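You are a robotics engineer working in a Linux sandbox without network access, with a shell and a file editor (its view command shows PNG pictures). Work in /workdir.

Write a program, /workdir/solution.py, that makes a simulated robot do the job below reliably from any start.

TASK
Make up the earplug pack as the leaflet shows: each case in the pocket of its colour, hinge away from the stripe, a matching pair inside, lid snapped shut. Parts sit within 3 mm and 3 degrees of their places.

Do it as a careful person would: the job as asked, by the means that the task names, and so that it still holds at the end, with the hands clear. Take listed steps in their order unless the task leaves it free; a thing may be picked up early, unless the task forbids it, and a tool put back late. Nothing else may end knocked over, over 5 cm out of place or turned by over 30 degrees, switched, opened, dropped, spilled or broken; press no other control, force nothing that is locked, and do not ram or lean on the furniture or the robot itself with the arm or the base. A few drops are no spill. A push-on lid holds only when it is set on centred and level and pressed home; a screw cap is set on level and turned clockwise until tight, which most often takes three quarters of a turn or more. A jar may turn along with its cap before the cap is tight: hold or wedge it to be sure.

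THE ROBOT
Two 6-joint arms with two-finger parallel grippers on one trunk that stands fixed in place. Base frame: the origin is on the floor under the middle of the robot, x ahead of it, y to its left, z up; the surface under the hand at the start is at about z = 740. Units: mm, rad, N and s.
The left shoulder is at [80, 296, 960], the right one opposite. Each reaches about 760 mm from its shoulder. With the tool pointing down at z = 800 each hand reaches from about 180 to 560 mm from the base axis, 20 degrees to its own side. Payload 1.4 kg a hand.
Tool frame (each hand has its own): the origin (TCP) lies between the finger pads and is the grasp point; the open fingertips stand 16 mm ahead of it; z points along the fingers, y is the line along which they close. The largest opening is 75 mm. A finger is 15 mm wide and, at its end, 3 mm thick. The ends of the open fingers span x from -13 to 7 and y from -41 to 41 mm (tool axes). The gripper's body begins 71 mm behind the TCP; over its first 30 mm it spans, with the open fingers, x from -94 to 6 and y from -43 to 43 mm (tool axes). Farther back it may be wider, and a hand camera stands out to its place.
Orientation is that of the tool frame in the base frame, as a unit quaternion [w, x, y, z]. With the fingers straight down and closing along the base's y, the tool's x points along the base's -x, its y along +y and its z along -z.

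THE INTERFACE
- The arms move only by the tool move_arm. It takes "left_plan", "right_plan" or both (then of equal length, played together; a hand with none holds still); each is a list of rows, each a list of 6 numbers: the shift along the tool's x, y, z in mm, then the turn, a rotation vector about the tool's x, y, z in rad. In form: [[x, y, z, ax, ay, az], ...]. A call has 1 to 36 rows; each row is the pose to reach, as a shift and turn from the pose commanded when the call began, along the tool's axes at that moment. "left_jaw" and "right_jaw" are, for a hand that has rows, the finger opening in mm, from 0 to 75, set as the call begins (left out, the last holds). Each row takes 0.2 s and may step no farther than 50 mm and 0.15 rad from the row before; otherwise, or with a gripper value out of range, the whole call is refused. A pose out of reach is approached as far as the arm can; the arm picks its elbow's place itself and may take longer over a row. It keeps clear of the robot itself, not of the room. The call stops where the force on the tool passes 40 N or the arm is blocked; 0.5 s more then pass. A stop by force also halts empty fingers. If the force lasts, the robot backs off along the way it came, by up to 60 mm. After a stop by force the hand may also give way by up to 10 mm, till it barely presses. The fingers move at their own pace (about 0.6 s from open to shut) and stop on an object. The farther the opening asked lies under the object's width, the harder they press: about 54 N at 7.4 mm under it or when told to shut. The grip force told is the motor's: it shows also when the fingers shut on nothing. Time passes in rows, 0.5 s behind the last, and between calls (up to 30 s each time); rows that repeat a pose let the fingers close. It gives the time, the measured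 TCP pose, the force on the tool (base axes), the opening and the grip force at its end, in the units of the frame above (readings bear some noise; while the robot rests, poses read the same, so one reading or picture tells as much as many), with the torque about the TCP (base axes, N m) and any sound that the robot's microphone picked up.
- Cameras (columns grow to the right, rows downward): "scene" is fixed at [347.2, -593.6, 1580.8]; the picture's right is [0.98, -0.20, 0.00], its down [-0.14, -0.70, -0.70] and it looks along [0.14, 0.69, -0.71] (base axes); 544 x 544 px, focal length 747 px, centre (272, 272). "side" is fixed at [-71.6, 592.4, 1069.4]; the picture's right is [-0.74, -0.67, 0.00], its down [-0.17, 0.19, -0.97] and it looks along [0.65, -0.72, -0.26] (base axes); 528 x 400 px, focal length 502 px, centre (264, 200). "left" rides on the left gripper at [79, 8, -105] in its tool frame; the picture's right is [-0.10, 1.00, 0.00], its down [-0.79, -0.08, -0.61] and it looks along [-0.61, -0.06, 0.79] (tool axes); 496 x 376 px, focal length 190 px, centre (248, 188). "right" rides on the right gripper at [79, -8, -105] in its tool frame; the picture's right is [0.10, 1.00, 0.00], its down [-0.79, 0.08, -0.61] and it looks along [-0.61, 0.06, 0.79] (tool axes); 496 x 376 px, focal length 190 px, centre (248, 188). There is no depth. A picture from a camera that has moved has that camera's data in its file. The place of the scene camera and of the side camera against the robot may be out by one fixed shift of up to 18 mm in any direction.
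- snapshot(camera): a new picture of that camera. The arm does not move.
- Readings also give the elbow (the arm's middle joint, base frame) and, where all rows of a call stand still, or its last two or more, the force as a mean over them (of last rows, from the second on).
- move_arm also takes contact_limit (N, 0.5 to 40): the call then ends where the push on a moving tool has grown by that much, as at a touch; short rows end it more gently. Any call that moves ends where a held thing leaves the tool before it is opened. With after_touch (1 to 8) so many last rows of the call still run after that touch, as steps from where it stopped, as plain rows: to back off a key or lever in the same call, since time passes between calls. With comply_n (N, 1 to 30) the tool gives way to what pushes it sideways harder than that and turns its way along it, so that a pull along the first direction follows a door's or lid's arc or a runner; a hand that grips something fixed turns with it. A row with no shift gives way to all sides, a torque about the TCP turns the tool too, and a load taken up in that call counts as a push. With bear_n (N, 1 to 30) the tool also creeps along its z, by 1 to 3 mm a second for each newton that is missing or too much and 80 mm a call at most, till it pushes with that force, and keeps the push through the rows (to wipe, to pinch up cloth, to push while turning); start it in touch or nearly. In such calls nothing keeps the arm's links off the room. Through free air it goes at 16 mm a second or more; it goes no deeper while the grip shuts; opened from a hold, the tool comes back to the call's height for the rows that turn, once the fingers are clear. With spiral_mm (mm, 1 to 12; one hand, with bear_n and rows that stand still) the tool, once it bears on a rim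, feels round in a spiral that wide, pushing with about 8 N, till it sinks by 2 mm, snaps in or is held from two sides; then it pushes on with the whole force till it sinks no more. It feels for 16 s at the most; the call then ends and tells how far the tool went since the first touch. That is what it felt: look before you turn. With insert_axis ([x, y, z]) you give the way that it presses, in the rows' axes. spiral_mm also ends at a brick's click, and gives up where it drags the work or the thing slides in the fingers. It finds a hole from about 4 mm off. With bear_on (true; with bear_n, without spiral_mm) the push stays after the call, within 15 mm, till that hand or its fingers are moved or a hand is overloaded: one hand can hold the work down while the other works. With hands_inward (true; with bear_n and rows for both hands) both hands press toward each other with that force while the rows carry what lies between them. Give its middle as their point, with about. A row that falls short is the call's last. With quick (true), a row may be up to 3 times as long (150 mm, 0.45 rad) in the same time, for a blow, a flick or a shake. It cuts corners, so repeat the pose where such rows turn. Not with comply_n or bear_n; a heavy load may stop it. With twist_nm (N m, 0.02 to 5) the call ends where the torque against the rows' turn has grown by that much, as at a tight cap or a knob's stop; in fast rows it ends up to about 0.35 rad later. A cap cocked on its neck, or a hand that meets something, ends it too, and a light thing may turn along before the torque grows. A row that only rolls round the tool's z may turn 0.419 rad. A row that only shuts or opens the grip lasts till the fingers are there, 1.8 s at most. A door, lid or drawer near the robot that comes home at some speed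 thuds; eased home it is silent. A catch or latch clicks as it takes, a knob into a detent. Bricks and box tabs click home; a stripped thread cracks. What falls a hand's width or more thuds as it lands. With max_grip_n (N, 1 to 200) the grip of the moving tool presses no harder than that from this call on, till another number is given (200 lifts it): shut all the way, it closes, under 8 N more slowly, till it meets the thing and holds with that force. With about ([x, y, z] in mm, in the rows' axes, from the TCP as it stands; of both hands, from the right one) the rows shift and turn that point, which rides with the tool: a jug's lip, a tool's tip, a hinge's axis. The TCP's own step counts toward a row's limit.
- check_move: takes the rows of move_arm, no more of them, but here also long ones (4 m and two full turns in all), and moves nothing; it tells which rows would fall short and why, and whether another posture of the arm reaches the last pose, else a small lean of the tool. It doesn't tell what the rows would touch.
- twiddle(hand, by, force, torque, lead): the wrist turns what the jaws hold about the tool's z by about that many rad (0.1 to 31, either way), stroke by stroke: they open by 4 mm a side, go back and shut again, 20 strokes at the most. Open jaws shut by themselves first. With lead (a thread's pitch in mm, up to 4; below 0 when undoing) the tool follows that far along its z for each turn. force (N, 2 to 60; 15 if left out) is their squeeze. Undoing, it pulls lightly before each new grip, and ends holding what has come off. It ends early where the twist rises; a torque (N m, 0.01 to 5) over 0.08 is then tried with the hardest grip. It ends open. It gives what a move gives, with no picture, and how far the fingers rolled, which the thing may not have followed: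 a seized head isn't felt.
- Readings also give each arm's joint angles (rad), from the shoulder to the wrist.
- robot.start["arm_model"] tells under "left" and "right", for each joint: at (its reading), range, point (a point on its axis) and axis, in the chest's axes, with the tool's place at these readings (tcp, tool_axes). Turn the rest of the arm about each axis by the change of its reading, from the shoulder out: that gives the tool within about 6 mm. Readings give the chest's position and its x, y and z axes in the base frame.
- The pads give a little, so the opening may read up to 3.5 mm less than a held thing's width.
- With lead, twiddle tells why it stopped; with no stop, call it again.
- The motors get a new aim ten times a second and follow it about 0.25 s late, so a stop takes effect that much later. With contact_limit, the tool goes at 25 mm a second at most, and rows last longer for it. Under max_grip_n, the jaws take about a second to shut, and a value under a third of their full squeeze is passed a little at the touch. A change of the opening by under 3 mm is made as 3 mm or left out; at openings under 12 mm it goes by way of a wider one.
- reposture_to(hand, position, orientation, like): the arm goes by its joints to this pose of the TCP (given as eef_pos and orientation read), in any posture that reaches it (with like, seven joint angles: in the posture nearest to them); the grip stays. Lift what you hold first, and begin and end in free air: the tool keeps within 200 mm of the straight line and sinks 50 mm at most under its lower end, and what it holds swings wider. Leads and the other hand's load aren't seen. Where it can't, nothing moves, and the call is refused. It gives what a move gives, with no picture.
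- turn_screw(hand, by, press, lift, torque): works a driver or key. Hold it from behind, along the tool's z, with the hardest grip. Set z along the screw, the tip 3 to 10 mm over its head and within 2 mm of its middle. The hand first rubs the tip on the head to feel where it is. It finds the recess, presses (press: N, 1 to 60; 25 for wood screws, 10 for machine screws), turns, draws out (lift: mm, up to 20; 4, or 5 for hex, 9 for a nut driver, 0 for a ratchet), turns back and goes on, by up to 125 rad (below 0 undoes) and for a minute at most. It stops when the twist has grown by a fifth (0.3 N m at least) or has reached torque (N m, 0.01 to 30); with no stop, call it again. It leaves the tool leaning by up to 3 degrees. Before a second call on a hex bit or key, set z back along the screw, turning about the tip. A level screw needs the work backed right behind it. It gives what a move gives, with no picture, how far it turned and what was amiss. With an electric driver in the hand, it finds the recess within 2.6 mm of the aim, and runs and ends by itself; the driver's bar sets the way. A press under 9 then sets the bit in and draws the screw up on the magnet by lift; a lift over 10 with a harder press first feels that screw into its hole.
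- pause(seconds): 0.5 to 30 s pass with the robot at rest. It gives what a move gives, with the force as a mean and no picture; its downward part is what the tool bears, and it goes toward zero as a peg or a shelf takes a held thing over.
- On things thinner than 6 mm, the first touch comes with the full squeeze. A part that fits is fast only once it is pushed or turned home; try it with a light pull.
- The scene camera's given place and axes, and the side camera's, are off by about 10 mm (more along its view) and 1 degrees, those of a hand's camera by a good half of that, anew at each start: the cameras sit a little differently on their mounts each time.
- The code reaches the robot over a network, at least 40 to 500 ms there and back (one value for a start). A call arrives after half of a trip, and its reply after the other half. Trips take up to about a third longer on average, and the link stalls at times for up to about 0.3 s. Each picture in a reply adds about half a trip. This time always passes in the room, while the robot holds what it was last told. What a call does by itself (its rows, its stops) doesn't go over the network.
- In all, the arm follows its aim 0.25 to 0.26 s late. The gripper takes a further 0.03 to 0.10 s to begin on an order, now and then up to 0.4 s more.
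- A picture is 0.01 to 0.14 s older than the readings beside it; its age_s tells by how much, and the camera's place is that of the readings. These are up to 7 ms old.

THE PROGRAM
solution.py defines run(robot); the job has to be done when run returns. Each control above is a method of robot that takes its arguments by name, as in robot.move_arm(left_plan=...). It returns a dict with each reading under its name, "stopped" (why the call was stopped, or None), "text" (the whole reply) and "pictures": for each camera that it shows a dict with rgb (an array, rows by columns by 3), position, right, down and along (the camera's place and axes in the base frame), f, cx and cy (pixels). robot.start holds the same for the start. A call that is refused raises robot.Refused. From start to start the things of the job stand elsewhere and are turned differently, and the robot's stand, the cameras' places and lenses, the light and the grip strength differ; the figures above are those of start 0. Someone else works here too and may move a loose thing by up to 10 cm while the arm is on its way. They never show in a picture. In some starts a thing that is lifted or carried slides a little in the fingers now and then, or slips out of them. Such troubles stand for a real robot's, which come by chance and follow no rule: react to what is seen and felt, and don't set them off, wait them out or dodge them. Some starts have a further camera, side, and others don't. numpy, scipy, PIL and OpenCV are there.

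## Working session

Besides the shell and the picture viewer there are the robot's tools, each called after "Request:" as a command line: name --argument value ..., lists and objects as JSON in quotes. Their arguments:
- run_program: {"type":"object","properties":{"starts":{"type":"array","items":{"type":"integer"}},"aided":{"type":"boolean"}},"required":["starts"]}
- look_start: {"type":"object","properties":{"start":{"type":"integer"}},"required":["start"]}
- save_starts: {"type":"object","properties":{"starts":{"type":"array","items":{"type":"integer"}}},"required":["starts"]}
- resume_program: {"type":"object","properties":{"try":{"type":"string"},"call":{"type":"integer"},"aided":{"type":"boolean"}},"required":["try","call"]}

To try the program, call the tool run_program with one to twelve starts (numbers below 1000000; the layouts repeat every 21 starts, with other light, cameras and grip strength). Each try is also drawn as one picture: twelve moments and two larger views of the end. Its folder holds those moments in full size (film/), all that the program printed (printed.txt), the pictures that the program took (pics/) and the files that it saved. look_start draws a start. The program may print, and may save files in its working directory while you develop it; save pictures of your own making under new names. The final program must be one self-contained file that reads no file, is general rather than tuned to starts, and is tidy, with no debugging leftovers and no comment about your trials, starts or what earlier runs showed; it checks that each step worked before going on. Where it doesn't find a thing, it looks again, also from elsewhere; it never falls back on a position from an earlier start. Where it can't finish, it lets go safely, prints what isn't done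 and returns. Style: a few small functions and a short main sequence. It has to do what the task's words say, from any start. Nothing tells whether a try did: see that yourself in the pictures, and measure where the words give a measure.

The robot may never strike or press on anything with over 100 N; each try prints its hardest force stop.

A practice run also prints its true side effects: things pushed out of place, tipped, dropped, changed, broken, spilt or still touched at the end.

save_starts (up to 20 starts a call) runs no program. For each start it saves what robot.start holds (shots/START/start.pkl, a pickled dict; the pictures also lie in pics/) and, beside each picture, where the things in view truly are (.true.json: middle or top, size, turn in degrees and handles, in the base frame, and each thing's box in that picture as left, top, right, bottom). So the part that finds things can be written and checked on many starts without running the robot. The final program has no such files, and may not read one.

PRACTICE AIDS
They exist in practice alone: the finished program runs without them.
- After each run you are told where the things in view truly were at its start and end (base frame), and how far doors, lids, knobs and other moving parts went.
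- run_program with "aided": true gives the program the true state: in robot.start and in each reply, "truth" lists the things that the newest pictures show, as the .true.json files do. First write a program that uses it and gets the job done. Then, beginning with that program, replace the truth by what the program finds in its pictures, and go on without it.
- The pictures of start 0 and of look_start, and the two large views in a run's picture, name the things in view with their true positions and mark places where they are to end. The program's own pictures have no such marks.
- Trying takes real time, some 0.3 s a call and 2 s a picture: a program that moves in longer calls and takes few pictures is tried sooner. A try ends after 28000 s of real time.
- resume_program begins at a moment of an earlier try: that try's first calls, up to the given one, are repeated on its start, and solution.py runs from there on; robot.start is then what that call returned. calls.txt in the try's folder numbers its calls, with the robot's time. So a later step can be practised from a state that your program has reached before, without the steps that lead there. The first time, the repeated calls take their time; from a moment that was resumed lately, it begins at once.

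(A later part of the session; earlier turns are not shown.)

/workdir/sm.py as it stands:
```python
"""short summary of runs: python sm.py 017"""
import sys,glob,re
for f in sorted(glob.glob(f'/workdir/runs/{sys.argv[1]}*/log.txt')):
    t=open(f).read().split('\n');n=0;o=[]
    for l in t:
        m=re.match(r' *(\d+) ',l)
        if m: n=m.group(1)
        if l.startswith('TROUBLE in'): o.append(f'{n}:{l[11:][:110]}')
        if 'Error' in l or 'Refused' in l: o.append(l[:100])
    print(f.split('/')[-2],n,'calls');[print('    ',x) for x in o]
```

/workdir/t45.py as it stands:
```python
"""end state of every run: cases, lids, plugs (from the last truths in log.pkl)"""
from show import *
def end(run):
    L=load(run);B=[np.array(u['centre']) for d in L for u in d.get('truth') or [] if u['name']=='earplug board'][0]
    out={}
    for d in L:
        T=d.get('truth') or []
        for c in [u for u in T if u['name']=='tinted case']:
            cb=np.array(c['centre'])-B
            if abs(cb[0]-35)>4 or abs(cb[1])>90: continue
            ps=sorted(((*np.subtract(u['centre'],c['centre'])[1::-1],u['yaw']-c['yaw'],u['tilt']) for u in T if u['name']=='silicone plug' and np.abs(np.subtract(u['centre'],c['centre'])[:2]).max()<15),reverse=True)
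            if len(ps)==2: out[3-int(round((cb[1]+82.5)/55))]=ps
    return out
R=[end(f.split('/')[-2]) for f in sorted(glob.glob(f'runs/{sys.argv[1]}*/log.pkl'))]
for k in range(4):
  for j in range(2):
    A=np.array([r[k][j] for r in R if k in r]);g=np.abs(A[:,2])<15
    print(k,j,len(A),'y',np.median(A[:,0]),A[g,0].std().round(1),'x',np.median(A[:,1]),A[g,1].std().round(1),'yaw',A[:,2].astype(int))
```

Request:
run_program --starts '[1019,1020,1021,1022,1023,1024,1025,1026,1027,1015,1016,1018]' --aided true

```text
start 1019: the program ran to its end; ended at 872 s after 522 calls; force stops 0; side effects: none; picture: runs/035_start1019/film.png
truly, at the start (base frame, mm): tinted case middle [535.0, 195.0, 756.0], turned -90.0 degrees; silicone plug middle [438.0, -78.0, 766.0], turned -90.0 degrees; silicone plug middle [438.0, 186.0, 766.0], turned -90.0 degrees; tinted case middle [535.0, -205.0, 756.0], turned -90.0 degrees; silicone plug middle [438.0, 90.0, 766.0], turned -90.0 degrees; silicone plug middle [438.0, -174.0, 766.0], turned -90.0 degrees; tinted case middle [535.0, 265.0, 756.0], turned -90.0 degrees; silicone plug middle [438.0, 138.0, 766.0], turned -90.0 degrees; silicone plug middle [438.0, -30.0, 766.0], turned -90.0 degrees; tinted case middle [535.0, -135.0, 756.0], turned -90.0 degrees; silicone plug middle [438.0, -126.0, 766.0], turned -90.0 degrees; silicone plug middle [438.0, 234.0, 766.0], turned -90.0 degrees; earplug board middle [510.0, 30.0, 751.0], turned -90.0 degrees; pack tray middle [540.0, 30.0, 755.0], turned -90.0 degrees; yellow pyjama top middle [479.0, -615.0, 769.0], its own corners (two of the hem, then the upper outer ends) [[417.0, -598.0, 742.0], [446.0, -686.0, 742.0], [477.0, -713.0, 741.0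], [436.0, -533.0, 741.0]], the middle of its top edge [579.0, -637.0, 753.0], 21% lying open; red case lid middle [571.0, 195.0, 767.0], turned to 146.3 degrees (shut 0.0, open 170.0)
truly, at the end (base frame, mm): tinted case middle [544.0, 113.0, 760.0], turned -90.0 degrees; silicone plug middle [544.0, 105.0, 763.0], turned -90.0 degrees; silicone plug middle [542.0, 120.0, 763.0], turned -90.0 degrees; tinted case middle [544.0, 58.0, 760.0], turned -90.0 degrees; silicone plug middle [544.0, 66.0, 763.0], turned -85.0 degrees; silicone plug middle [546.0, 50.0, 763.0], turned -88.0 degrees; tinted case middle [543.0, 4.0, 760.0], turned -90.0 degrees; silicone plug middle [541.0, 10.0, 763.0], turned -89.0 degrees; silicone plug middle [542.0, -5.0, 763.0], turned -91.0 degrees; tinted case middle [544.0, -51.0, 760.0], turned -90.0 degrees; silicone plug middle [544.0, -58.0, 763.0], turned -89.0 degrees; silicone plug middle [542.0, -43.0, 763.0], turned -90.0 degrees; red case lid middle [544.0, 113.0, 770.0], turned to -0.0 degrees (shut 0.0, open 170.0); yellow pyjama top middle [479.0, -615.0, 769.0], its own corners (two of the hem, then the upper outer ends) [[417.0, -598.0, 742.0], [446.0, -686.0, 742.0], [477.0, -713.0, 741.0], [436.0, -533.0, 741.0]], the middle of its top edge [579.0, -637.0, 753.0], 21% lying open; yellow case lid middle [544.0, 58.0, 770.0], turned to -0.0 degrees (shut 0.0, open 170.0); blue case lid middle [544.0, -51.0, 770.0], turned to -0.0 degrees (shut 0.0, open 170.0)
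truly, parts that move: red case lid turns from 0 (shut) to 170 (open) degrees: 146.3 at the start, -0 to 147 on the way, -0 at the end; yellow case lid turns from 0 (shut) to 170 (open) degrees: 146.3 at the start, -0 to 147.2 on the way, -0 at the end; green case lid turns from 0 (shut) to 170 (open) degrees: 146.3 at the start, -0 to 147.3 on the way, -0 at the end; blue case lid turns from 0 (shut) to 170 (open) degrees: 146.3 at the start, -0 to 147.4 on the way, -0 at the end
The red case is done.
The yellow case is done.
The green case is done.
The blue case is done.

start 1020: the program ran to its end; ended at 796 s after 469 calls; force stops 0; side effects: none; picture: runs/035_start1020/film.png
truly, at the start (base frame, mm): tinted case middle [535.0, 195.0, 756.0], turned -90.0 degrees; silicone plug middle [438.0, -78.0, 766.0], turned -90.0 degrees; silicone plug middle [438.0, 186.0, 766.0], turned -90.0 degrees; tinted case middle [535.0, -205.0, 756.0], turned -90.0 degrees; silicone plug middle [438.0, 90.0, 766.0], turned -90.0 degrees; silicone plug middle [438.0, -174.0, 766.0], turned -90.0 degrees; tinted case middle [535.0, 265.0, 756.0], turned -90.0 degrees; silicone plug middle [438.0, 138.0, 766.0], turned -90.0 degrees; silicone plug middle [438.0, -30.0, 766.0], turned -90.0 degrees; tinted case middle [535.0, -135.0, 756.0], turned -90.0 degrees; silicone plug middle [438.0, -126.0, 766.0], turned -90.0 degrees; silicone plug middle [438.0, 234.0, 766.0], turned -90.0 degrees; blue case lid middle [571.0, -135.0, 767.0], turned to 146.3 degrees (shut 0.0, open 170.0); yellow case lid middle [571.0, -205.0, 767.0], turned to 146.3 degrees (shut 0.0, open 170.0); earplug board middle [510.0, 30.0, 751.0], turned -90.0 degrees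; red case lid middle [571.0, 195.0, 767.0], turned to 146.3 degrees (shut 0.0, open 170.0)
truly, at the end (base frame, mm): tinted case middle [544.0, 113.0, 760.0], turned -90.0 degrees; silicone plug middle [543.0, 106.0, 763.0], turned -90.0 degrees; silicone plug middle [542.0, 122.0, 763.0], turned -87.0 degrees; tinted case middle [545.0, 58.0, 760.0], turned -90.0 degrees; silicone plug middle [545.0, 67.0, 763.0], turned -89.0 degrees; silicone plug middle [543.0, 51.0, 763.0], turned -87.0 degrees; tinted case middle [544.0, 3.0, 760.0], turned -90.0 degrees; silicone plug middle [543.0, 7.0, 763.0], turned -89.0 degrees; silicone plug middle [543.0, -6.0, 763.0], turned -86.0 degrees; tinted case middle [546.0, -51.0, 760.0], turned -90.0 degrees; silicone plug middle [544.0, -59.0, 763.0], turned -89.0 degrees; silicone plug middle [547.0, -44.0, 763.0], turned -90.0 degrees; yellow pyjama top middle [480.0, -616.0, 768.0], its own corners (two of the hem, then the upper outer ends) [[417.0, -598.0, 742.0], [446.0, -685.0, 742.0], [476.0, -712.0, 741.0], [436.0, -534.0, 741.0]], the middle of its top edge [580.0, -637.0, 742.0], 20% lying open; red case lid middle [544.0, 113.0, 770.0], turned to -0.0 degrees (shut 0.0, open 170.0); yellow case lid middle [545.0, 58.0, 770.0], turned to -0.0 degrees (shut 0.0, open 170.0); earplug board middle [510.0, 30.0, 751.0], turned -90.0 degrees
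truly, parts that move: blue case lid turns from 0 (shut) to 170 (open) degrees: 146.3 at the start, -0 to 147.9 on the way, -0 at the end; yellow case lid turns from 0 (shut) to 170 (open) degrees: 146.3 at the start, -0 to 147.6 on the way, -0 at the end; red case lid turns from 0 (shut) to 170 (open) degrees: 146.3 at the start, -0 to 147.4 on the way, -0 at the end; green case lid turns from 0 (shut) to 170 (open) degrees: 146.3 at the start, -0 to 148.4 on the way, -0 at the end
The red case is done.
The yellow case is done.
The green case is done.
The blue case is done.

start 1021: the program ran to its end; ended at 835 s after 456 calls; force stops 0; side effects: none; picture: runs/035_start1021/film.png
truly, at the start (base frame, mm): tinted case middle [535.0, 195.0, 756.0], turned -90.0 degrees; silicone plug middle [438.0, -78.0, 766.0], turned -90.0 degrees; silicone plug middle [438.0, 186.0, 766.0], turned -90.0 degrees; tinted case middle [535.0, -205.0, 756.0], turned -90.0 degrees; silicone plug middle [438.0, 90.0, 766.0], turned -90.0 degrees; silicone plug middle [438.0, -174.0, 766.0], turned -90.0 degrees; tinted case middle [535.0, 265.0, 756.0], turned -90.0 degrees; silicone plug middle [438.0, 138.0, 766.0], turned -90.0 degrees; silicone plug middle [438.0, -30.0, 766.0], turned -90.0 degrees; tinted case middle [535.0, -135.0, 756.0], turned -90.0 degrees; silicone plug middle [438.0, -126.0, 766.0], turned -90.0 degrees; silicone plug middle [438.0, 234.0, 766.0], turned -90.0 degrees; red case lid middle [571.0, 195.0, 767.0], turned to 146.3 degrees (shut 0.0, open 170.0); green case lid middle [571.0, 265.0, 767.0], turned to 146.3 degrees (shut 0.0, open 170.0); earplug board middle [510.0, 30.0, 751.0], turned -90.0 degrees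; pack tray middle [540.0, 30.0, 755.0], turned -90.0 degrees
truly, at the end (base frame, mm): tinted case middle [544.0, 111.0, 760.0], turned -90.0 degrees; silicone plug middle [543.0, 102.0, 763.0], turned -91.0 degrees; silicone plug middle [543.0, 116.0, 763.0], turned -89.0 degrees; tinted case middle [545.0, 56.0, 760.0], turned -90.0 degrees; silicone plug middle [544.0, 60.0, 763.0], turned -89.0 degrees; silicone plug middle [544.0, 47.0, 763.0], turned -90.0 degrees; tinted case middle [543.0, 1.0, 760.0], turned -90.0 degrees; silicone plug middle [541.0, 10.0, 763.0], turned -90.0 degrees; silicone plug middle [541.0, -6.0, 763.0], turned -90.0 degrees; tinted case middle [543.0, -54.0, 760.0], turned -90.0 degrees; silicone plug middle [542.0, -61.0, 763.0], turned -94.0 degrees; silicone plug middle [541.0, -45.0, 763.0], turned -87.0 degrees; red case lid middle [544.0, 111.0, 770.0], turned to -0.0 degrees (shut 0.0, open 170.0); yellow pyjama top middle [480.0, -616.0, 768.0], its own corners (two of the hem, then the upper outer ends) [[417.0, -598.0, 742.0], [446.0, -685.0, 742.0], [476.0, -712.0, 741.0], [436.0, -534.0, 741.0]], the middle of its top edge [580.0, -637.0, 742.0], 20% lying open; yellow case lid middle [545.0, 56.0, 770.0], turned to -0.0 degrees (shut 0.0, open 170.0); earplug board middle [510.0, 30.0, 751.0], turned -90.0 degrees
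truly, parts that move: red case lid turns from 0 (shut) to 170 (open) degrees: 146.3 at the start, -0 to 147.4 on the way, -0 at the end; green case lid turns from 0 (shut) to 170 (open) degrees: 146.3 at the start, -0 to 147.6 on the way, -0 at the end; yellow case lid turns from 0 (shut) to 170 (open) degrees: 146.3 at the start, -0 to 147.4 on the way, -0 at the end; blue case lid turns from 0 (shut) to 170 (open) degrees: 146.3 at the start, -0 to 147.8 on the way, -0 at the end
The red case is done.
The yellow case is done.
The green case is done.
The blue case is done.

start 1022: the program ran to its end; ended at 819 s after 487 calls; force stops 0; side effects: none; picture: runs/035_start1022/film.png
truly, at the start (base frame, mm): tinted case middle [535.0, 195.0, 756.0], turned -90.0 degrees; silicone plug middle [438.0, -78.0, 766.0], turned -90.0 degrees; silicone plug middle [438.0, 186.0, 766.0], turned -90.0 degrees; tinted case middle [535.0, -205.0, 756.0], turned -90.0 degrees; silicone plug middle [438.0, 90.0, 766.0], turned -90.0 degrees; silicone plug middle [438.0, -174.0, 766.0], turned -90.0 degrees; tinted case middle [535.0, 265.0, 756.0], turned -90.0 degrees; silicone plug middle [438.0, 138.0, 766.0], turned -90.0 degrees; silicone plug middle [438.0, -30.0, 766.0], turned -90.0 degrees; tinted case middle [535.0, -135.0, 756.0], turned -90.0 degrees; silicone plug middle [438.0, -126.0, 766.0], turned -90.0 degrees; silicone plug middle [438.0, 234.0, 766.0], turned -90.0 degrees; blue case lid middle [571.0, -135.0, 767.0], turned to 146.3 degrees (shut 0.0, open 170.0); earplug board middle [510.0, 30.0, 751.0], turned -90.0 degrees; yellow case lid middle [571.0, -205.0, 767.0], turned to 146.3 degrees (shut 0.0, open 170.0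); pack tray middle [540.0, 30.0, 755.0], turned -90.0 degrees
truly, at the end (base frame, mm): tinted case middle [545.0, 112.0, 760.0], turned -90.0 degrees; silicone plug middle [546.0, 104.0, 763.0], turned -89.0 degrees; silicone plug middle [544.0, 118.0, 763.0], turned -89.0 degrees; tinted case middle [544.0, 57.0, 760.0], turned -90.0 degrees; silicone plug middle [542.0, 60.0, 763.0], turned -88.0 degrees; silicone plug middle [545.0, 49.0, 763.0], turned -89.0 degrees; tinted case middle [543.0, 2.0, 760.0], turned -90.0 degrees; silicone plug middle [544.0, 10.0, 763.0], turned -90.0 degrees; silicone plug middle [544.0, -7.0, 763.0], turned -96.0 degrees; tinted case middle [545.0, -52.0, 760.0], turned -90.0 degrees; silicone plug middle [547.0, -59.0, 763.0], turned -89.0 degrees; silicone plug middle [543.0, -43.0, 763.0], turned -90.0 degrees; red case lid middle [545.0, 112.0, 770.0], turned to -0.0 degrees (shut 0.0, open 170.0); yellow pyjama top middle [480.0, -616.0, 768.0], its own corners (two of the hem, then the upper outer ends) [[417.0, -598.0, 742.0], [446.0, -685.0, 742.0], [476.0, -712.0, 741.0], [436.0, -534.0, 741.0]], the middle of its top edge [580.0, -637.0, 742.0], 20% lying open; yellow case lid middle [544.0, 57.0, 770.0], turned to -0.0 degrees (shut 0.0, open 170.0); blue case lid middle [545.0, -52.0, 770.0], turned to -0.0 degrees (shut 0.0, open 170.0)
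truly, parts that move: blue case lid turns from 0 (shut) to 170 (open) degrees: 146.3 at the start, -0 to 148.2 on the way, -0 at the end; yellow case lid turns from 0 (shut) to 170 (open) degrees: 146.3 at the start, -0 to 147.7 on the way, -0 at the end; green case lid turns from 0 (shut) to 170 (open) degrees: 146.3 at the start, -0 to 147.9 on the way, -0 at the end; red case lid turns from 0 (shut) to 170 (open) degrees: 146.3 at the start, -0 to 147.8 on the way, -0 at the end
The red case is done.
The yellow case is done.
The green case is done.
The blue case is done.

start 1023: the program ran to its end; ended at 715 s after 447 calls; force stops 0; side effects: none; picture: runs/035_start1023/film.png
truly, at the start (base frame, mm): tinted case middle [535.0, 245.0, 756.0], turned -90.0 degrees; silicone plug middle [438.0, -28.0, 766.0], turned -90.0 degrees; silicone plug middle [438.0, 236.0, 766.0], turned -90.0 degrees; tinted case middle [535.0, -155.0, 756.0], turned -90.0 degrees; silicone plug middle [438.0, 140.0, 766.0], turned -90.0 degrees; silicone plug middle [438.0, -124.0, 766.0], turned -90.0 degrees; tinted case middle [535.0, 315.0, 756.0], turned -90.0 degrees; silicone plug middle [438.0, 188.0, 766.0], turned -90.0 degrees; silicone plug middle [438.0, 20.0, 766.0], turned -90.0 degrees; tinted case middle [535.0, -85.0, 756.0], turned -90.0 degrees; silicone plug middle [438.0, -76.0, 766.0], turned -90.0 degrees; silicone plug middle [438.0, 284.0, 766.0], turned -90.0 degrees; yellow pyjama top middle [480.0, -566.0, 768.0], its own corners (two of the hem, then the upper outer ends) [[417.0, -548.0, 742.0], [446.0, -635.0, 742.0], [476.0, -662.0, 741.0], [436.0, -484.0, 741.0]], the middle of its top edge [580.0, -587.0,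 742.0], 20% lying open; red case lid middle [571.0, 245.0, 767.0], turned to 146.3 degrees (shut 0.0, open 170.0); earplug board middle [510.0, 80.0, 751.0], turned -90.0 degrees; green case lid middle [571.0, 315.0, 767.0], turned to 146.3 degrees (shut 0.0, open 170.0)
truly, at the end (base frame, mm): tinted case middle [544.0, 163.0, 760.0], turned -90.0 degrees; silicone plug middle [547.0, 154.0, 763.0], turned -91.0 degrees; silicone plug middle [542.0, 169.0, 763.0], turned -88.0 degrees; tinted case middle [545.0, 107.0, 760.0], turned -90.0 degrees; silicone plug middle [546.0, 114.0, 763.0], turned -90.0 degrees; silicone plug middle [546.0, 98.0, 763.0], turned -94.0 degrees; tinted case middle [544.0, 53.0, 760.0], turned -90.0 degrees; silicone plug middle [542.0, 60.0, 763.0], turned -89.0 degrees; silicone plug middle [544.0, 45.0, 763.0], turned -90.0 degrees; tinted case middle [543.0, -1.0, 760.0], turned -90.0 degrees; silicone plug middle [544.0, -10.0, 763.0], turned -89.0 degrees; silicone plug middle [543.0, 2.0, 763.0], turned -91.0 degrees; red case lid middle [544.0, 163.0, 770.0], turned to -0.0 degrees (shut 0.0, open 170.0); yellow pyjama top middle [480.0, -566.0, 768.0], its own corners (two of the hem, then the upper outer ends) [[417.0, -548.0, 742.0], [446.0, -635.0, 742.0], [476.0, -662.0, 741.0], [436.0, -484.0, 741.0]], the middle of its top edge [580.0, -587.0, 742.0], 20% lying open; yellow case lid middle [545.0, 107.0, 770.0], turned to -0.0 degrees (shut 0.0, open 170.0); earplug board middle [510.0, 80.0, 751.0], turned -90.0 degrees
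truly, parts that move: red case lid turns from 0 (shut) to 170 (open) degrees: 146.3 at the start, -0 to 147.3 on the way, -0 at the end; green case lid turns from 0 (shut) to 170 (open) degrees: 146.3 at the start, -0 to 147.8 on the way, -0 at the end; yellow case lid turns from 0 (shut) to 170 (open) degrees: 146.3 at the start, -0 to 147.8 on the way, -0 at the end; blue case lid turns from 0 (shut) to 170 (open) degrees: 146.3 at the start, -0 to 147.8 on the way, -0 at the end
The red case is done.
The yellow case is done.
The green case is done.
The blue case is done.

start 1024: the program ran to its end; ended at 713 s after 434 calls; force stops 0; side effects: none; picture: runs/035_start1024/film.png
truly, at the start (base frame, mm): tinted case middle [535.0, 195.0, 756.0], turned -90.0 degrees; silicone plug middle [438.0, -78.0, 766.0], turned -90.0 degrees; silicone plug middle [438.0, 186.0, 766.0], turned -90.0 degrees; tinted case middle [535.0, -205.0, 756.0], turned -90.0 degrees; silicone plug middle [438.0, 90.0, 766.0], turned -90.0 degrees; silicone plug middle [438.0, -174.0, 766.0], turned -90.0 degrees; tinted case middle [535.0, 265.0, 756.0], turned -90.0 degrees; silicone plug middle [438.0, 138.0, 766.0], turned -90.0 degrees; silicone plug middle [438.0, -30.0, 766.0], turned -90.0 degrees; tinted case middle [535.0, -135.0, 756.0], turned -90.0 degrees; silicone plug middle [438.0, -126.0, 766.0], turned -90.0 degrees; silicone plug middle [438.0, 234.0, 766.0], turned -90.0 degrees; red case lid middle [571.0, 195.0, 767.0], turned to 146.3 degrees (shut 0.0, open 170.0); green case lid middle [571.0, 265.0, 767.0], turned to 146.3 degrees (shut 0.0, open 170.0); blue case lid middle [571.0, -135.0, 767.0], turned to 146.3 degrees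 (shut 0.0, open 170.0); earplug board middle [510.0, 30.0, 751.0], turned -90.0 degrees
truly, at the end (base frame, mm): tinted case middle [545.0, 113.0, 760.0], turned -90.0 degrees; silicone plug middle [545.0, 106.0, 763.0], turned -89.0 degrees; silicone plug middle [544.0, 121.0, 763.0], turned -89.0 degrees; tinted case middle [544.0, 57.0, 760.0], turned -90.0 degrees; silicone plug middle [544.0, 66.0, 763.0], turned -89.0 degrees; silicone plug middle [543.0, 50.0, 763.0], turned -87.0 degrees; tinted case middle [543.0, 3.0, 760.0], turned -90.0 degrees; silicone plug middle [542.0, 6.0, 763.0], turned -90.0 degrees; silicone plug middle [543.0, -6.0, 763.0], turned -89.0 degrees; tinted case middle [544.0, -52.0, 760.0], turned -90.0 degrees; silicone plug middle [544.0, -60.0, 763.0], turned -89.0 degrees; silicone plug middle [542.0, -46.0, 763.0], turned -90.0 degrees; yellow pyjama top middle [480.0, -616.0, 768.0], its own corners (two of the hem, then the upper outer ends) [[417.0, -598.0, 742.0], [446.0, -685.0, 742.0], [476.0, -712.0, 741.0], [436.0, -533.0, 741.0]], the middle of its top edge [580.0, -636.0, 742.0], 20% lying open; red case lid middle [545.0, 113.0, 770.0], turned to -0.0 degrees (shut 0.0, open 170.0); folded pyjama top middle [673.0, -431.0, 782.0], turned 76.0 degrees; folded pyjama top middle [666.0, -428.0, 761.0], turned 75.0 degrees
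truly, parts that move: red case lid turns from 0 (shut) to 170 (open) degrees: 146.3 at the start, -0 to 147.1 on the way, -0 at the end; green case lid turns from 0 (shut) to 170 (open) degrees: 146.3 at the start, -0 to 147.3 on the way, -0 at the end; blue case lid turns from 0 (shut) to 170 (open) degrees: 146.3 at the start, -0 to 147.4 on the way, -0 at the end; yellow case lid turns from 0 (shut) to 170 (open) degrees: 146.3 at the start, -0 to 147.4 on the way, -0 at the end
The red case is done.
The yellow case is done.
The green case is done.
The blue case is done.

start 1025: the program ran to its end; ended at 839 s after 480 calls; force stops 0; side effects: none; picture: runs/035_start1025/film.png
truly, at the start (base frame, mm): tinted case middle [535.0, 195.0, 756.0], turned -90.0 degrees; silicone plug middle [438.0, -78.0, 766.0], turned -90.0 degrees; silicone plug middle [438.0, 186.0, 766.0], turned -90.0 degrees; tinted case middle [535.0, -205.0, 756.0], turned -90.0 degrees; silicone plug middle [438.0, 90.0, 766.0], turned -90.0 degrees; silicone plug middle [438.0, -174.0, 766.0], turned -90.0 degrees; tinted case middle [535.0, 265.0, 756.0], turned -90.0 degrees; silicone plug middle [438.0, 138.0, 766.0], turned -90.0 degrees; silicone plug middle [438.0, -30.0, 766.0], turned -90.0 degrees; tinted case middle [535.0, -135.0, 756.0], turned -90.0 degrees; silicone plug middle [438.0, -126.0, 766.0], turned -90.0 degrees; silicone plug middle [438.0, 234.0, 766.0], turned -90.0 degrees; red case lid middle [571.0, 195.0, 767.0], turned to 146.3 degrees (shut 0.0, open 170.0); green case lid middle [571.0, 265.0, 767.0], turned to 146.3 degrees (shut 0.0, open 170.0); earplug board middle [510.0, 30.0, 751.0], turned -90.0 degrees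; blue case lid middle [571.0, -135.0, 767.0], turned to 146.3 degrees (shut 0.0, open 170.0)
truly, at the end (base frame, mm): tinted case middle [545.0, 113.0, 760.0], turned -90.0 degrees; silicone plug middle [544.0, 106.0, 763.0], turned -89.0 degrees; silicone plug middle [545.0, 122.0, 763.0], turned -90.0 degrees; tinted case middle [545.0, 58.0, 760.0], turned -90.0 degrees; silicone plug middle [547.0, 63.0, 763.0], turned -90.0 degrees; silicone plug middle [544.0, 48.0, 763.0], turned -89.0 degrees; tinted case middle [543.0, 3.0, 760.0], turned -90.0 degrees; silicone plug middle [542.0, 7.0, 763.0], turned -86.0 degrees; silicone plug middle [542.0, -5.0, 763.0], turned -86.0 degrees; tinted case middle [544.0, -51.0, 760.0], turned -90.0 degrees; silicone plug middle [545.0, -60.0, 763.0], turned -94.0 degrees; silicone plug middle [544.0, -44.0, 763.0], turned -90.0 degrees; red case lid middle [545.0, 113.0, 770.0], turned to -0.0 degrees (shut 0.0, open 170.0); folded pyjama top middle [648.0, -450.0, 782.0], turned 72.0 degrees; yellow pyjama top middle [480.0, -616.0, 768.0], its own corners (two of the hem, then the upper outer ends) [[417.0, -598.0, 742.0], [446.0, -686.0, 742.0], [476.0, -713.0, 741.0], [437.0, -532.0, 741.0]], the middle of its top edge [581.0, -636.0, 742.0], 21% lying open; folded pyjama top middle [641.0, -450.0, 761.0], turned 70.0 degrees
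truly, parts that move: red case lid turns from 0 (shut) to 170 (open) degrees: 146.3 at the start, -0 to 147.6 on the way, -0 at the end; green case lid turns from 0 (shut) to 170 (open) degrees: 146.3 at the start, -0 to 148.1 on the way, -0 at the end; blue case lid turns from 0 (shut) to 170 (open) degrees: 146.3 at the start, -0 to 147.9 on the way, -0 at the end; yellow case lid turns from 0 (shut) to 170 (open) degrees: 146.3 at the start, -0 to 146.9 on the way, -0 at the end
The red case is done.
The yellow case is done.
The green case is done.
The blue case is done.

start 1026: the program ran to its end; ended at 702 s after 406 calls; force stops 0; side effects: none; picture: runs/035_start1026/film.png
truly, at the start (base frame, mm): tinted case middle [535.0, 245.0, 756.0], turned -90.0 degrees; silicone plug middle [438.0, -28.0, 766.0], turned -90.0 degrees; silicone plug middle [438.0, 236.0, 766.0], turned -90.0 degrees; tinted case middle [535.0, -155.0, 756.0], turned -90.0 degrees; silicone plug middle [438.0, 140.0, 766.0], turned -90.0 degrees; silicone plug middle [438.0, -124.0, 766.0], turned -90.0 degrees; tinted case middle [535.0, 315.0, 756.0], turned -90.0 degrees; silicone plug middle [438.0, 188.0, 766.0], turned -90.0 degrees; silicone plug middle [438.0, 20.0, 766.0], turned -90.0 degrees; tinted case middle [535.0, -85.0, 756.0], turned -90.0 degrees; silicone plug middle [438.0, -76.0, 766.0], turned -90.0 degrees; silicone plug middle [438.0, 284.0, 766.0], turned -90.0 degrees; yellow pyjama top middle [479.0, -566.0, 769.0], its own corners (two of the hem, then the upper outer ends) [[417.0, -548.0, 742.0], [446.0, -636.0, 742.0], [476.0, -663.0, 741.0], [436.0, -482.0, 741.0]], the middle of its top edge [580.0, -588.0,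 754.0], 20% lying open; green case lid middle [571.0, 315.0, 767.0], turned to 146.3 degrees (shut 0.0, open 170.0)
truly, at the end (base frame, mm): tinted case middle [545.0, 164.0, 760.0], turned -90.0 degrees; silicone plug middle [547.0, 160.0, 763.0], turned 90.0 degrees; silicone plug middle [547.0, 173.0, 763.0], turned -89.0 degrees; tinted case middle [545.0, 108.0, 760.0], turned -90.0 degrees; silicone plug middle [545.0, 118.0, 763.0], turned -90.0 degrees; silicone plug middle [546.0, 100.0, 763.0], turned -92.0 degrees; tinted case middle [545.0, 54.0, 760.0], turned -90.0 degrees; silicone plug middle [546.0, 63.0, 763.0], turned -89.0 degrees; silicone plug middle [545.0, 47.0, 763.0], turned -91.0 degrees; tinted case middle [543.0, -1.0, 760.0], turned -90.0 degrees; silicone plug middle [544.0, -8.0, 763.0], turned -92.0 degrees; silicone plug middle [543.0, 8.0, 763.0], turned -89.0 degrees; red case lid middle [545.0, 164.0, 770.0], turned to -0.0 degrees (shut 0.0, open 170.0); yellow pyjama top middle [479.0, -566.0, 769.0], its own corners (two of the hem, then the upper outer ends) [[417.0, -548.0, 742.0], [446.0, -636.0, 742.0], [476.0, -663.0, 741.0], [436.0, -482.0, 741.0]], the middle of its top edge [580.0, -588.0, 754.0], 20% lying open; yellow case lid middle [544.0, 108.0, 770.0], turned to -0.0 degrees (shut 0.0, open 170.0); earplug board middle [510.0, 80.0, 751.0], turned -90.0 degrees
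truly, parts that move: green case lid turns from 0 (shut) to 170 (open) degrees: 146.3 at the start, -0 to 147.7 on the way, -0 at the end; yellow case lid turns from 0 (shut) to 170 (open) degrees: 146.3 at the start, -0 to 147.7 on the way, -0 at the end; blue case lid turns from 0 (shut) to 170 (open) degrees: 146.3 at the start, -0 to 147.7 on the way, -0 at the end; red case lid turns from 0 (shut) to 170 (open) degrees: 146.3 at the start, -0 to 147.7 on the way, -0 at the end
The red case is done.
The yellow case is done.
The green case is done.
The blue case is done.

start 1027: the program ran to its end; ended at 823 s after 458 calls; force stops 0; side effects: none; picture: runs/035_start1027/film.png
truly, at the start (base frame, mm): tinted case middle [535.0, 195.0, 756.0], turned -90.0 degrees; silicone plug middle [438.0, -78.0, 766.0], turned -90.0 degrees; silicone plug middle [438.0, 186.0, 766.0], turned -90.0 degrees; tinted case middle [535.0, -205.0, 756.0], turned -90.0 degrees; silicone plug middle [438.0, 90.0, 766.0], turned -90.0 degrees; silicone plug middle [438.0, -174.0, 766.0], turned -90.0 degrees; tinted case middle [535.0, 265.0, 756.0], turned -90.0 degrees; silicone plug middle [438.0, 138.0, 766.0], turned -90.0 degrees; silicone plug middle [438.0, -30.0, 766.0], turned -90.0 degrees; tinted case middle [535.0, -135.0, 756.0], turned -90.0 degrees; silicone plug middle [438.0, -126.0, 766.0], turned -90.0 degrees; silicone plug middle [438.0, 234.0, 766.0], turned -90.0 degrees; red case lid middle [571.0, 195.0, 767.0], turned to 146.3 degrees (shut 0.0, open 170.0); green case lid middle [571.0, 265.0, 767.0], turned to 146.3 degrees (shut 0.0, open 170.0); earplug board middle [510.0, 30.0, 751.0], turned -90.0 degrees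; pack tray middle [540.0, 30.0, 755.0], turned -90.0 degrees
truly, at the end (base frame, mm): tinted case middle [545.0, 112.0, 760.0], turned -90.0 degrees; silicone plug middle [546.0, 105.0, 763.0], turned -91.0 degrees; silicone plug middle [546.0, 120.0, 763.0], turned -91.0 degrees; tinted case middle [545.0, 57.0, 760.0], turned -90.0 degrees; silicone plug middle [542.0, 65.0, 763.0], turned -90.0 degrees; silicone plug middle [544.0, 50.0, 763.0], turned -89.0 degrees; tinted case middle [543.0, 3.0, 760.0], turned -90.0 degrees; silicone plug middle [541.0, 11.0, 763.0], turned -86.0 degrees; silicone plug middle [544.0, -4.0, 763.0], turned -88.0 degrees; tinted case middle [544.0, -52.0, 760.0], turned -90.0 degrees; silicone plug middle [543.0, -61.0, 763.0], turned -92.0 degrees; silicone plug middle [542.0, -46.0, 763.0], turned -94.0 degrees; red case lid middle [545.0, 112.0, 770.0], turned to -0.0 degrees (shut 0.0, open 170.0); blue case lid middle [544.0, -52.0, 770.0], turned to -0.0 degrees (shut 0.0, open 170.0); yellow pyjama top middle [480.0, -616.0, 768.0], its own corners (two of the hem, then the upper outer ends) [[417.0, -598.0, 742.0], [446.0, -685.0, 742.0], [476.0, -712.0, 741.0], [436.0, -534.0, 741.0]], the middle of its top edge [580.0, -637.0, 742.0], 20% lying open; yellow case lid middle [545.0, 57.0, 770.0], turned to -0.0 degrees (shut 0.0, open 170.0)
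truly, parts that move: red case lid turns from 0 (shut) to 170 (open) degrees: 146.3 at the start, -0 to 147.3 on the way, -0 at the end; green case lid turns from 0 (shut) to 170 (open) degrees: 146.3 at the start, -0 to 147.8 on the way, -0 at the end; yellow case lid turns from 0 (shut) to 170 (open) degrees: 146.3 at the start, -0 to 147.5 on the way, -0 at the end; blue case lid turns from 0 (shut) to 170 (open) degrees: 146.3 at the start, -0 to 147.5 on the way, -0 at the end
The red case is done.
The yellow case is done.
The green case is done.
The blue case is done.

start 1015: the program ran to its end; ended at 708 s after 432 calls; force stops 0; side effects: none; picture: runs/035_start1015/film.png
truly, at the start (base frame, mm): tinted case middle [535.0, 195.0, 756.0], turned -90.0 degrees; silicone plug middle [438.0, -78.0, 766.0], turned -90.0 degrees; silicone plug middle [438.0, 186.0, 766.0], turned -90.0 degrees; tinted case middle [535.0, -205.0, 756.0], turned -90.0 degrees; silicone plug middle [438.0, 90.0, 766.0], turned -90.0 degrees; silicone plug middle [438.0, -174.0, 766.0], turned -90.0 degrees; tinted case middle [535.0, 265.0, 756.0], turned -90.0 degrees; silicone plug middle [438.0, 138.0, 766.0], turned -90.0 degrees; silicone plug middle [438.0, -30.0, 766.0], turned -90.0 degrees; tinted case middle [535.0, -135.0, 756.0], turned -90.0 degrees; silicone plug middle [438.0, -126.0, 766.0], turned -90.0 degrees; silicone plug middle [438.0, 234.0, 766.0], turned -90.0 degrees; yellow pyjama top middle [479.0, -617.0, 769.0], its own corners (two of the hem, then the upper outer ends) [[417.0, -598.0, 742.0], [445.0, -686.0, 742.0], [476.0, -713.0, 741.0], [438.0, -533.0, 741.0]], the middle of its top edge [580.0, -637.0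, 742.0], 21% lying open; folded pyjama top middle [647.0, -490.0, 782.0], turned 75.0 degrees; folded pyjama top middle [640.0, -487.0, 761.0], turned 74.0 degrees; laundry board middle [643.0, -491.0, 745.0], turned -106.0 degrees
truly, at the end (base frame, mm): tinted case middle [544.0, 113.0, 760.0], turned -90.0 degrees; silicone plug middle [542.0, 105.0, 763.0], turned -91.0 degrees; silicone plug middle [542.0, 120.0, 763.0], turned -90.0 degrees; tinted case middle [544.0, 57.0, 760.0], turned -90.0 degrees; silicone plug middle [541.0, 66.0, 763.0], turned -88.0 degrees; silicone plug middle [544.0, 50.0, 763.0], turned -88.0 degrees; tinted case middle [543.0, 3.0, 760.0], turned -90.0 degrees; silicone plug middle [541.0, 10.0, 763.0], turned -91.0 degrees; silicone plug middle [545.0, -4.0, 763.0], turned -89.0 degrees; tinted case middle [544.0, -52.0, 760.0], turned -90.0 degrees; silicone plug middle [545.0, -60.0, 763.0], turned -89.0 degrees; silicone plug middle [543.0, -45.0, 763.0], turned -87.0 degrees; red case lid middle [544.0, 113.0, 770.0], turned to -0.0 degrees (shut 0.0, open 170.0); yellow pyjama top middle [479.0, -617.0, 769.0], its own corners (two of the hem, then the upper outer ends) [[417.0, -598.0, 742.0], [445.0, -686.0, 742.0], [476.0, -713.0, 741.0], [438.0, -533.0, 741.0]], the middle of its top edge [580.0, -637.0, 742.0], 21% lying open; folded pyjama top middle [647.0, -490.0, 782.0], turned 75.0 degrees; folded pyjama top middle [640.0, -487.0, 761.0], turned 74.0 degrees
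truly, parts that move: yellow case lid turns from 0 (shut) to 170 (open) degrees: 146.3 at the start, -0 to 147.5 on the way, -0 at the end; blue case lid turns from 0 (shut) to 170 (open) degrees: 146.3 at the start, -0 to 147.5 on the way, -0 at the end; red case lid turns from 0 (shut) to 170 (open) degrees: 146.3 at the start, -0 to 147.8 on the way, -0 at the end; green case lid turns from 0 (shut) to 170 (open) degrees: 146.3 at the start, -0 to 149.2 on the way, -0 at the end
The red case is done.
The yellow case is done.
The green case is done.
The blue case is done.

start 1016: the program ran to its end; ended at 740 s after 442 calls; force stops 0; side effects: none; picture: runs/035_start1016/film.png
truly, at the start (base frame, mm): tinted case middle [535.0, 195.0, 756.0], turned -90.0 degrees; silicone plug middle [438.0, -78.0, 766.0], turned -90.0 degrees; silicone plug middle [438.0, 186.0, 766.0], turned -90.0 degrees; tinted case middle [535.0, -205.0, 756.0], turned -90.0 degrees; silicone plug middle [438.0, 90.0, 766.0], turned -90.0 degrees; silicone plug middle [438.0, -174.0, 766.0], turned -90.0 degrees; tinted case middle [535.0, 265.0, 756.0], turned -90.0 degrees; silicone plug middle [438.0, 138.0, 766.0], turned -90.0 degrees; silicone plug middle [438.0, -30.0, 766.0], turned -90.0 degrees; tinted case middle [535.0, -135.0, 756.0], turned -90.0 degrees; silicone plug middle [438.0, -126.0, 766.0], turned -90.0 degrees; silicone plug middle [438.0, 234.0, 766.0], turned -90.0 degrees; red case lid middle [571.0, 195.0, 767.0], turned to 146.3 degrees (shut 0.0, open 170.0); green case lid middle [571.0, 265.0, 767.0], turned to 146.3 degrees (shut 0.0, open 170.0); earplug board middle [510.0, 30.0, 751.0], turned -90.0 degrees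; yellow pyjama top middle [479.0, -616.0, 769.0], its own corners (two of the hem, then the upper outer ends) [[417.0, -598.0, 742.0], [446.0, -686.0, 742.0], [476.0, -713.0, 741.0], [437.0, -533.0, 741.0]], the middle of its top edge [580.0, -639.0, 753.0], 21% lying open
truly, at the end (base frame, mm): tinted case middle [545.0, 112.0, 760.0], turned -90.0 degrees; silicone plug middle [546.0, 104.0, 763.0], turned -91.0 degrees; silicone plug middle [543.0, 120.0, 763.0], turned -89.0 degrees; tinted case middle [545.0, 57.0, 760.0], turned -90.0 degrees; silicone plug middle [542.0, 63.0, 763.0], turned -90.0 degrees; silicone plug middle [543.0, 50.0, 763.0], turned -91.0 degrees; tinted case middle [544.0, 3.0, 760.0], turned -90.0 degrees; silicone plug middle [544.0, 12.0, 763.0], turned -81.0 degrees; silicone plug middle [543.0, -4.0, 763.0], turned -88.0 degrees; tinted case middle [545.0, -52.0, 760.0], turned -90.0 degrees; silicone plug middle [543.0, -59.0, 763.0], turned -90.0 degrees; silicone plug middle [542.0, -43.0, 763.0], turned -86.0 degrees; red case lid middle [545.0, 112.0, 770.0], turned to -0.0 degrees (shut 0.0, open 170.0); yellow pyjama top middle [479.0, -616.0, 769.0], its own corners (two of the hem, then the upper outer ends) [[417.0, -598.0, 742.0], [446.0, -686.0, 742.0], [476.0, -713.0, 741.0], [437.0, -533.0, 741.0]], the middle of its top edge [580.0, -639.0, 753.0], 21% lying open; yellow case lid middle [545.0, 57.0, 770.0], turned to -0.0 degrees (shut 0.0, open 170.0); earplug board middle [510.0, 30.0, 751.0], turned -90.0 degrees
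truly, parts that move: red case lid turns from 0 (shut) to 170 (open) degrees: 146.3 at the start, -0 to 147.5 on the way, -0 at the end; green case lid turns from 0 (shut) to 170 (open) degrees: 146.3 at the start, -0 to 147.4 on the way, -0 at the end; yellow case lid turns from 0 (shut) to 170 (open) degrees: 146.3 at the start, -0 to 147.5 on the way, -0 at the end; blue case lid turns from 0 (shut) to 170 (open) degrees: 146.3 at the start, -0 to 147.7 on the way, -0 at the end
The red case is done.
The yellow case is done.
The green case is done.
The blue case is done.

start 1018: the program ran to its end; ended at 918 s after 613 calls; force stops 0; side effects: none; picture: runs/035_start1018/film.png
truly, at the start (base frame, mm): tinted case middle [535.0, 145.0, 756.0], turned -90.0 degrees; silicone plug middle [438.0, -128.0, 766.0], turned -90.0 degrees; silicone plug middle [438.0, 136.0, 766.0], turned -90.0 degrees; tinted case middle [535.0, -255.0, 756.0], turned -90.0 degrees; silicone plug middle [438.0, 40.0, 766.0], turned -90.0 degrees; silicone plug middle [438.0, -224.0, 766.0], turned -90.0 degrees; tinted case middle [535.0, 215.0, 756.0], turned -90.0 degrees; silicone plug middle [438.0, 88.0, 766.0], turned -90.0 degrees; silicone plug middle [438.0, -80.0, 766.0], turned -90.0 degrees; tinted case middle [535.0, -185.0, 756.0], turned -90.0 degrees; silicone plug middle [438.0, -176.0, 766.0], turned -90.0 degrees; silicone plug middle [438.0, 184.0, 766.0], turned -90.0 degrees; earplug board middle [510.0, -20.0, 751.0], turned -90.0 degrees; blue case lid middle [571.0, -185.0, 767.0], turned to 146.3 degrees (shut 0.0, open 170.0); red case lid middle [571.0, 145.0, 767.0], turned to 146.3 degrees (shut 0.0, open 170.0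); pack tray middle [540.0, -20.0, 755.0], turned -90.0 degrees
truly, at the end (base frame, mm): tinted case middle [544.0, 64.0, 760.0], turned -90.0 degrees; silicone plug middle [544.0, 56.0, 763.0], turned -92.0 degrees; silicone plug middle [545.0, 72.0, 763.0], turned -91.0 degrees; tinted case middle [544.0, 9.0, 760.0], turned -90.0 degrees; silicone plug middle [543.0, 13.0, 763.0], turned -90.0 degrees; silicone plug middle [544.0, 0.0, 763.0], turned -92.0 degrees; tinted case middle [544.0, -46.0, 760.0], turned -89.0 degrees; silicone plug middle [546.0, -38.0, 763.0], turned -92.0 degrees; silicone plug middle [545.0, -53.0, 763.0], turned -91.0 degrees; tinted case middle [544.0, -101.0, 760.0], turned -89.0 degrees; silicone plug middle [544.0, -108.0, 763.0], turned -91.0 degrees; silicone plug middle [541.0, -93.0, 763.0], turned -89.0 degrees; blue case lid middle [580.0, -101.0, 771.0], turned to 147.7 degrees (shut 0.0, open 170.0); red case lid middle [544.0, 64.0, 770.0], turned to -0.0 degrees (shut 0.0, open 170.0); earplug board middle [510.0, -20.0, 751.0], turned -90.0 degrees; green case lid middle [580.0, -46.0, 771.0], turned to 146.7 degrees (shut 0.0, open 170.0)
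truly, parts that move: blue case lid turns from 0 (shut) to 170 (open) degrees: 146.3 at the start, 146.3 to 147.7 on the way, 147.7 at the end; red case lid turns from 0 (shut) to 170 (open) degrees: 146.3 at the start, -0 to 147.7 on the way, -0 at the end; yellow case lid turns from 0 (shut) to 170 (open) degrees: 146.3 at the start, -0 to 147.7 on the way, -0 at the end; green case lid turns from 0 (shut) to 170 (open) degrees: 146.3 at the start, 146.1 to 147 on the way, 146.7 at the end
The red case is done.
The yellow case is done.
The green case is not done: the right camera doesn't find the board.
The blue case is not done: the right camera doesn't find the board.
```

```bash
cd /workdir; python sm.py 035 | cut -c1-130 | awk '{k=$0; sub(/^ *[0-9]+:/,"",k); if(k!=p)print; p=k}'; python t45.py 035; grep -n "look failed" runs/035_start1018/log.txt | head -5
```

```text
035_start1015 432 calls
     19:pick the red case has moved
035_start1016 442 calls
035_start1018 613 calls
     406:shut_case the right camera doesn't find the board
035_start1019 522 calls
035_start1020 469 calls
035_start1021 456 calls
035_start1022 487 calls
     21:pick the red case isn't where it was
035_start1023 447 calls
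     412:shut_case the blue case isn't shut in its pocket
035_start1024 434 calls
035_start1025 480 calls
035_start1026 406 calls
035_start1027 458 calls
0 0 12 y 8.0 1.3 x -1.0 1.4 yaw [ 0  1 -1  0  3  1  1  2  1  0  1 -1]
0 1 12 y -8.0 0.7 x 0.0 1.3 yaw [ -1  -1  -2   0   0  -1   1  -1   1   1 180  -1]
1 0 12 y 7.5 2.3 x -0.5 1.6 yaw [2 0 0 5 1 1 2 0 1 0 0 0]
1 1 12 y -8.0 1.0 x -0.5 1.2 yaw [ 2 -1 -2  2  3  0  1 -4  3  1 -2  1]
2 0 12 y 7.5 2.0 x -1.0 1.4 yaw [-1  9 -3  1  1  0  0  1  0  4  1  4]
2 1 12 y -7.5 0.9 x 0.0 1.1 yaw [ 1  2 -2 -1  4  0 -6  0  1  4 -1  2]
3 0 12 y 7.5 1.7 x -2.0 1.2 yaw [ 3  4  0  0  0  3  0 -1  0  0  1 -4]
3 1 12 y -7.5 0.8 x 0.0 1.2 yaw [ 1  0 -2  1  1 -4  1  1  1 -4 -2 -2]
583:     look failed sh 0.42 chi 1.6 tray[-0.6  0.5]
602:     look failed sh 0.38 chi 1.9 tray[-0.8  0.5]
621:     look failed sh 0.35 chi 2.0 tray[-0.9  0.6]
640:     look failed sh 0.37 chi 2.1 tray[-0.9  0.5]
659:     look failed sh 0.34 chi 1.8 tray[-0.9  0.5]
```

```bash
cd /workdir; sed -n 570,606p runs/035_start1018/log.txt | cut -c1-150; cat pic.py; cat show.py | head -40; ls runs/035_start1018/pics | sed -n '175,185p'; grep -n "SHUT_CASE" runs/035_start1023/log.txt
```

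```text
 392 look (10.6,71.5,60.1|r-0.3 p12.6 y-0.2) jump[-0.  -0.5  1.6] sh 0.91 chi 1.5 tray[-0.4  0.5] c0.4
 393 l 10r (10.9,-21.3,52.8|r-0.3 p28.2 y0.0) dq[ 195  -40  128 -281  200  151] miss[ -4 -13  16   2   1  -5] w14.4 F[ 2 -2  0] 
 394 look (10.7,-21.2,51.6|r-0.3 p28.0 y-0.0) jump[-0.2  0.1 -1.2] sh 0.88 chi 0.8 tray[-0.6  0.6] c0.8
       yellow case (33.9,28.5,4.5|r0.3 p-1.5 y0.3) d[-0.5  0.5  1. ] lid -0 sh 0.85 ov 0.74 TRUE [34.  29.   3.8] t0 y0
       yellow case (32.1,27.4,5.0|r-0.0 p2.7 y0.1) d[-2.3 -0.6  1.5] lid 147 sh 0.34 ov 0.46 TRUE [34.  29.   3.8] t0 y0
  TR shut_case yellow f [-23.7 -49.1  48.1] lid -0.0 case [34. 29.  9.] 0.0 0 tray [29.  1.] 0.0 P[-1.  4.  3.]0,45 P[ 0. -9.  3.]-2,0
CHECKPOINT 394
SHUT_CASE green
FILL_CASE green
SEAT_CASE green
PLAN_LID green case
 395 l 23r (-168.8,373.2,179.0|r-0.2 p9.6 y-2.8) dq[ -864 -1037  1067   192  -319  -860] miss[ 0  5 -5 -7  2 -3] w14.4 F[-1 -1 -1] 
 396 r 26r (108.2,-27.8,64.2|r-0.0 p37.9 y-0.2) dq[  602  1132 -1096  -457   304   463] miss[ 2 -5 11 -7  0 -1] w14.4 F[6 4 2] 
     look failed sh 0.42 chi 1.6 tray[-0.6  0.5]
INSPECT green case
 398 r 15r (-55.5,-117.4,138.5|r0.2 p12.1 y-3.0) dq[ -97 -477  440  448 -207   33] miss[ 2  2 -5  7  3  1] w45.5 F[2 0 1] 
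 400 r 3r (-55.5,-117.4,138.5|r0.2 p12.1 y-3.0) dq[0 0 0 0 0 0] miss[0 0 0 0 0 0] w75.1 F[2 1 1] 
  mount share 1.0 [-0.4 -0.  -0.5][-0.   0.3  0. ]
 402 look (-55.9,-117.0,138.3|r0.3 p12.3 y-2.9) jump[-8.5  4.1  6.5] sh 0.78 chi 0.7 tray[-0.6  0.5] c0.6
 403 r 13r (12.4,18.3,54.9|r0.1 p20.1 y-0.1) dq[ 208  541 -625  -11  108  137] miss[  1 -14  27 -10   0  -1] w30.0 F[3 2 0] 
 404 look (13.7,17.4,55.1|r-0.1 p20.3 y-0.0) jump[ 1.3 -0.9  0.2] sh 0.79 chi 1.2 tray[-0.7  0.5] c0.6
 405 r 9r (9.6,-74.1,54.8|r-0.1 p12.0 y-0.2) dq[-174 -112  209    8 -112 -153] miss[ 2  4 -9  3 -1 -1] w15.2 F[2 0 0] 
 406 look (11.1,-75.5,54.9|r-0.0 p12.0 y-0.5) jump[ 1.5 -1.4  0.2] sh 0.73 chi 2.2 tray[-0.8  0.5] c0.4
       green case (34.9,-28.2,2.9|r-0.7 p1.0 y0.3) d[ 0.7 -1.2 -0.6] lid -0 sh 0.48 ov 0.59 TRUE [ 34.  -26.    3.8] t0 y1
       green case (34.5,-25.6,3.6|r-0.6 p-0.3 y-0.4) d[0.3 1.3 0.1] lid 147 sh 0.70 ov 0.79 TRUE [ 34.  -26.    3.8] t0 y1
TROUBLE in shut_case the right camera doesn't find the board
SHUT_CASE green
FILL_CASE green
SEAT_CASE green
PLAN_LID green case
 407 r 6r (9.1,-77.4,62.4|r-0.3 p11.4 y-0.7) dq[  0  -8 -34  41   0   0] miss[ 2 -6 -8  1  0  0] w15.2 F[5 2 0] 
 408 r 14r (106.9,-26.0,63.3|r0.1 p37.8 y0.1) dq[  74   42   15 -480  208  -17] miss[-1 -5  8 -5  2 -1] w15.2 F[6 2 1] 
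     look failed sh 0.38 chi 1.9 tray[-0.8  0.5]
INSPECT green case
 410 r 14r (-19.7,-119.3,137.7|r0.2 p12.4 y-0.1) dq[-135 -328  196  536 -220  -54] miss[ -1   7 -17  17   0  -2] w45.1 F[-1 -1 -1] 
 412 r 3r (-19.7,-119.3,137.7|r0.2 p12.4 y-0.1) dq[0 0 0 0 0 0] miss[0 0 0 0 0 0] w75.1 F[3 2 2] 
  mount share 0.99 [-0.4  0.  -0.3][0.  0.2 0. ]
from dev import *
def rawpic(run,n):
    k=[int(l.split()[0]) for l in open(f'runs/{run}/calls.txt') if 'snapshot' in l];fs=sorted((f for f in glob.glob(f'runs/{run}/pics/*.png') if '/000_' not in f),key=lambda f:int(f.split('/')[-1].split('_')[0]));return fs[k.index(n)]
if __name__=='__main__':
    ims=[gam(cv2.imread(rawpic(a.split(':')[0],int(a.split(':')[1]))),.7) for a in sys.argv[1:]]
    cv2.imwrite('v/a.png',grid(ims,2))
from dev import *
def load(run): return pickle.load(open(f'runs/{run}/log.pkl','rb'))
def getview(run,n,L=None):
    L=L or load(run);d=[d for d in L if d.get('look')==n][0]
    k=[int(l.split()[0]) for l in open(f'runs/{run}/calls.txt') if 'snapshot' in l];fs=sorted((f for f in glob.glob(f'runs/{run}/pics/*.png') if '/000_' not in f),key=lambda f:int(f.split('/')[-1].split('_')[0]));f=fs[k.index(n)];j=json.load(open(f[:-4]+'.json'))
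    j=j.get('camera',j);j['rgb']=cv2.imread(f)[:,:,::-1]
    v=View(j);v.camera=d['camera'];hide_hand(v,d['mount'],d['w']);return v,d
def crop(run,n,half=(62,50),s=4,things=None,over=True,g=.7):
    L=load(run);v,d=getview(run,n,L)
    T=things or [Thing(*e['thing']) for e in L if e.get('fit')==n][-1:]
    O=[body_outline(v,apply(inverse(v.camera)@t.pose,t.corners()),t.parts(),t.colour+' tint',CASE_LINES if t.kind=='case' else []) for t in T]
    c=v.pixels(T[0].pose[:3,3]+[10*(T[0].kind=='case'),0,10*(T[0].kind=='case')] if T else d['tips'][:3,3])
    c=np.clip(c,half,np.array([496,376])-half).astype(int)
    im=draw(v,O if over else [],s=s,g=g)[s*(c[1]-half[1]):s*(c[1]+half[1]),s*(c[0]-half[0]):s*(c[0]+half[0])].copy()
    cv2.putText(im,str(n),(3,14),0,.5,(255,255,255));return im
if __name__=='__main__':
    a=sys.argv;o={k:eval(v) for k,v in (x.split('=') for x in a[3:])};n=o.pop('n',3)
    cv2.imwrite('v/a.png',grid([crop(a[1],int(k),**o) for k in a[2].split(',')],n))
236_left.json
236_left.png
242_left.json
242_left.png
245_right.json
245_right.png
247_right.json
247_right.png
250_right.json
250_right.png
252_right.json
514:SHUT_CASE red
538:SHUT_CASE yellow
562:SHUT_CASE green
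590:SHUT_CASE blue
619:SHUT_CASE blue
654:SHUT_CASE red
667:SHUT_CASE yellow
680:SHUT_CASE green
693:SHUT_CASE blue
```

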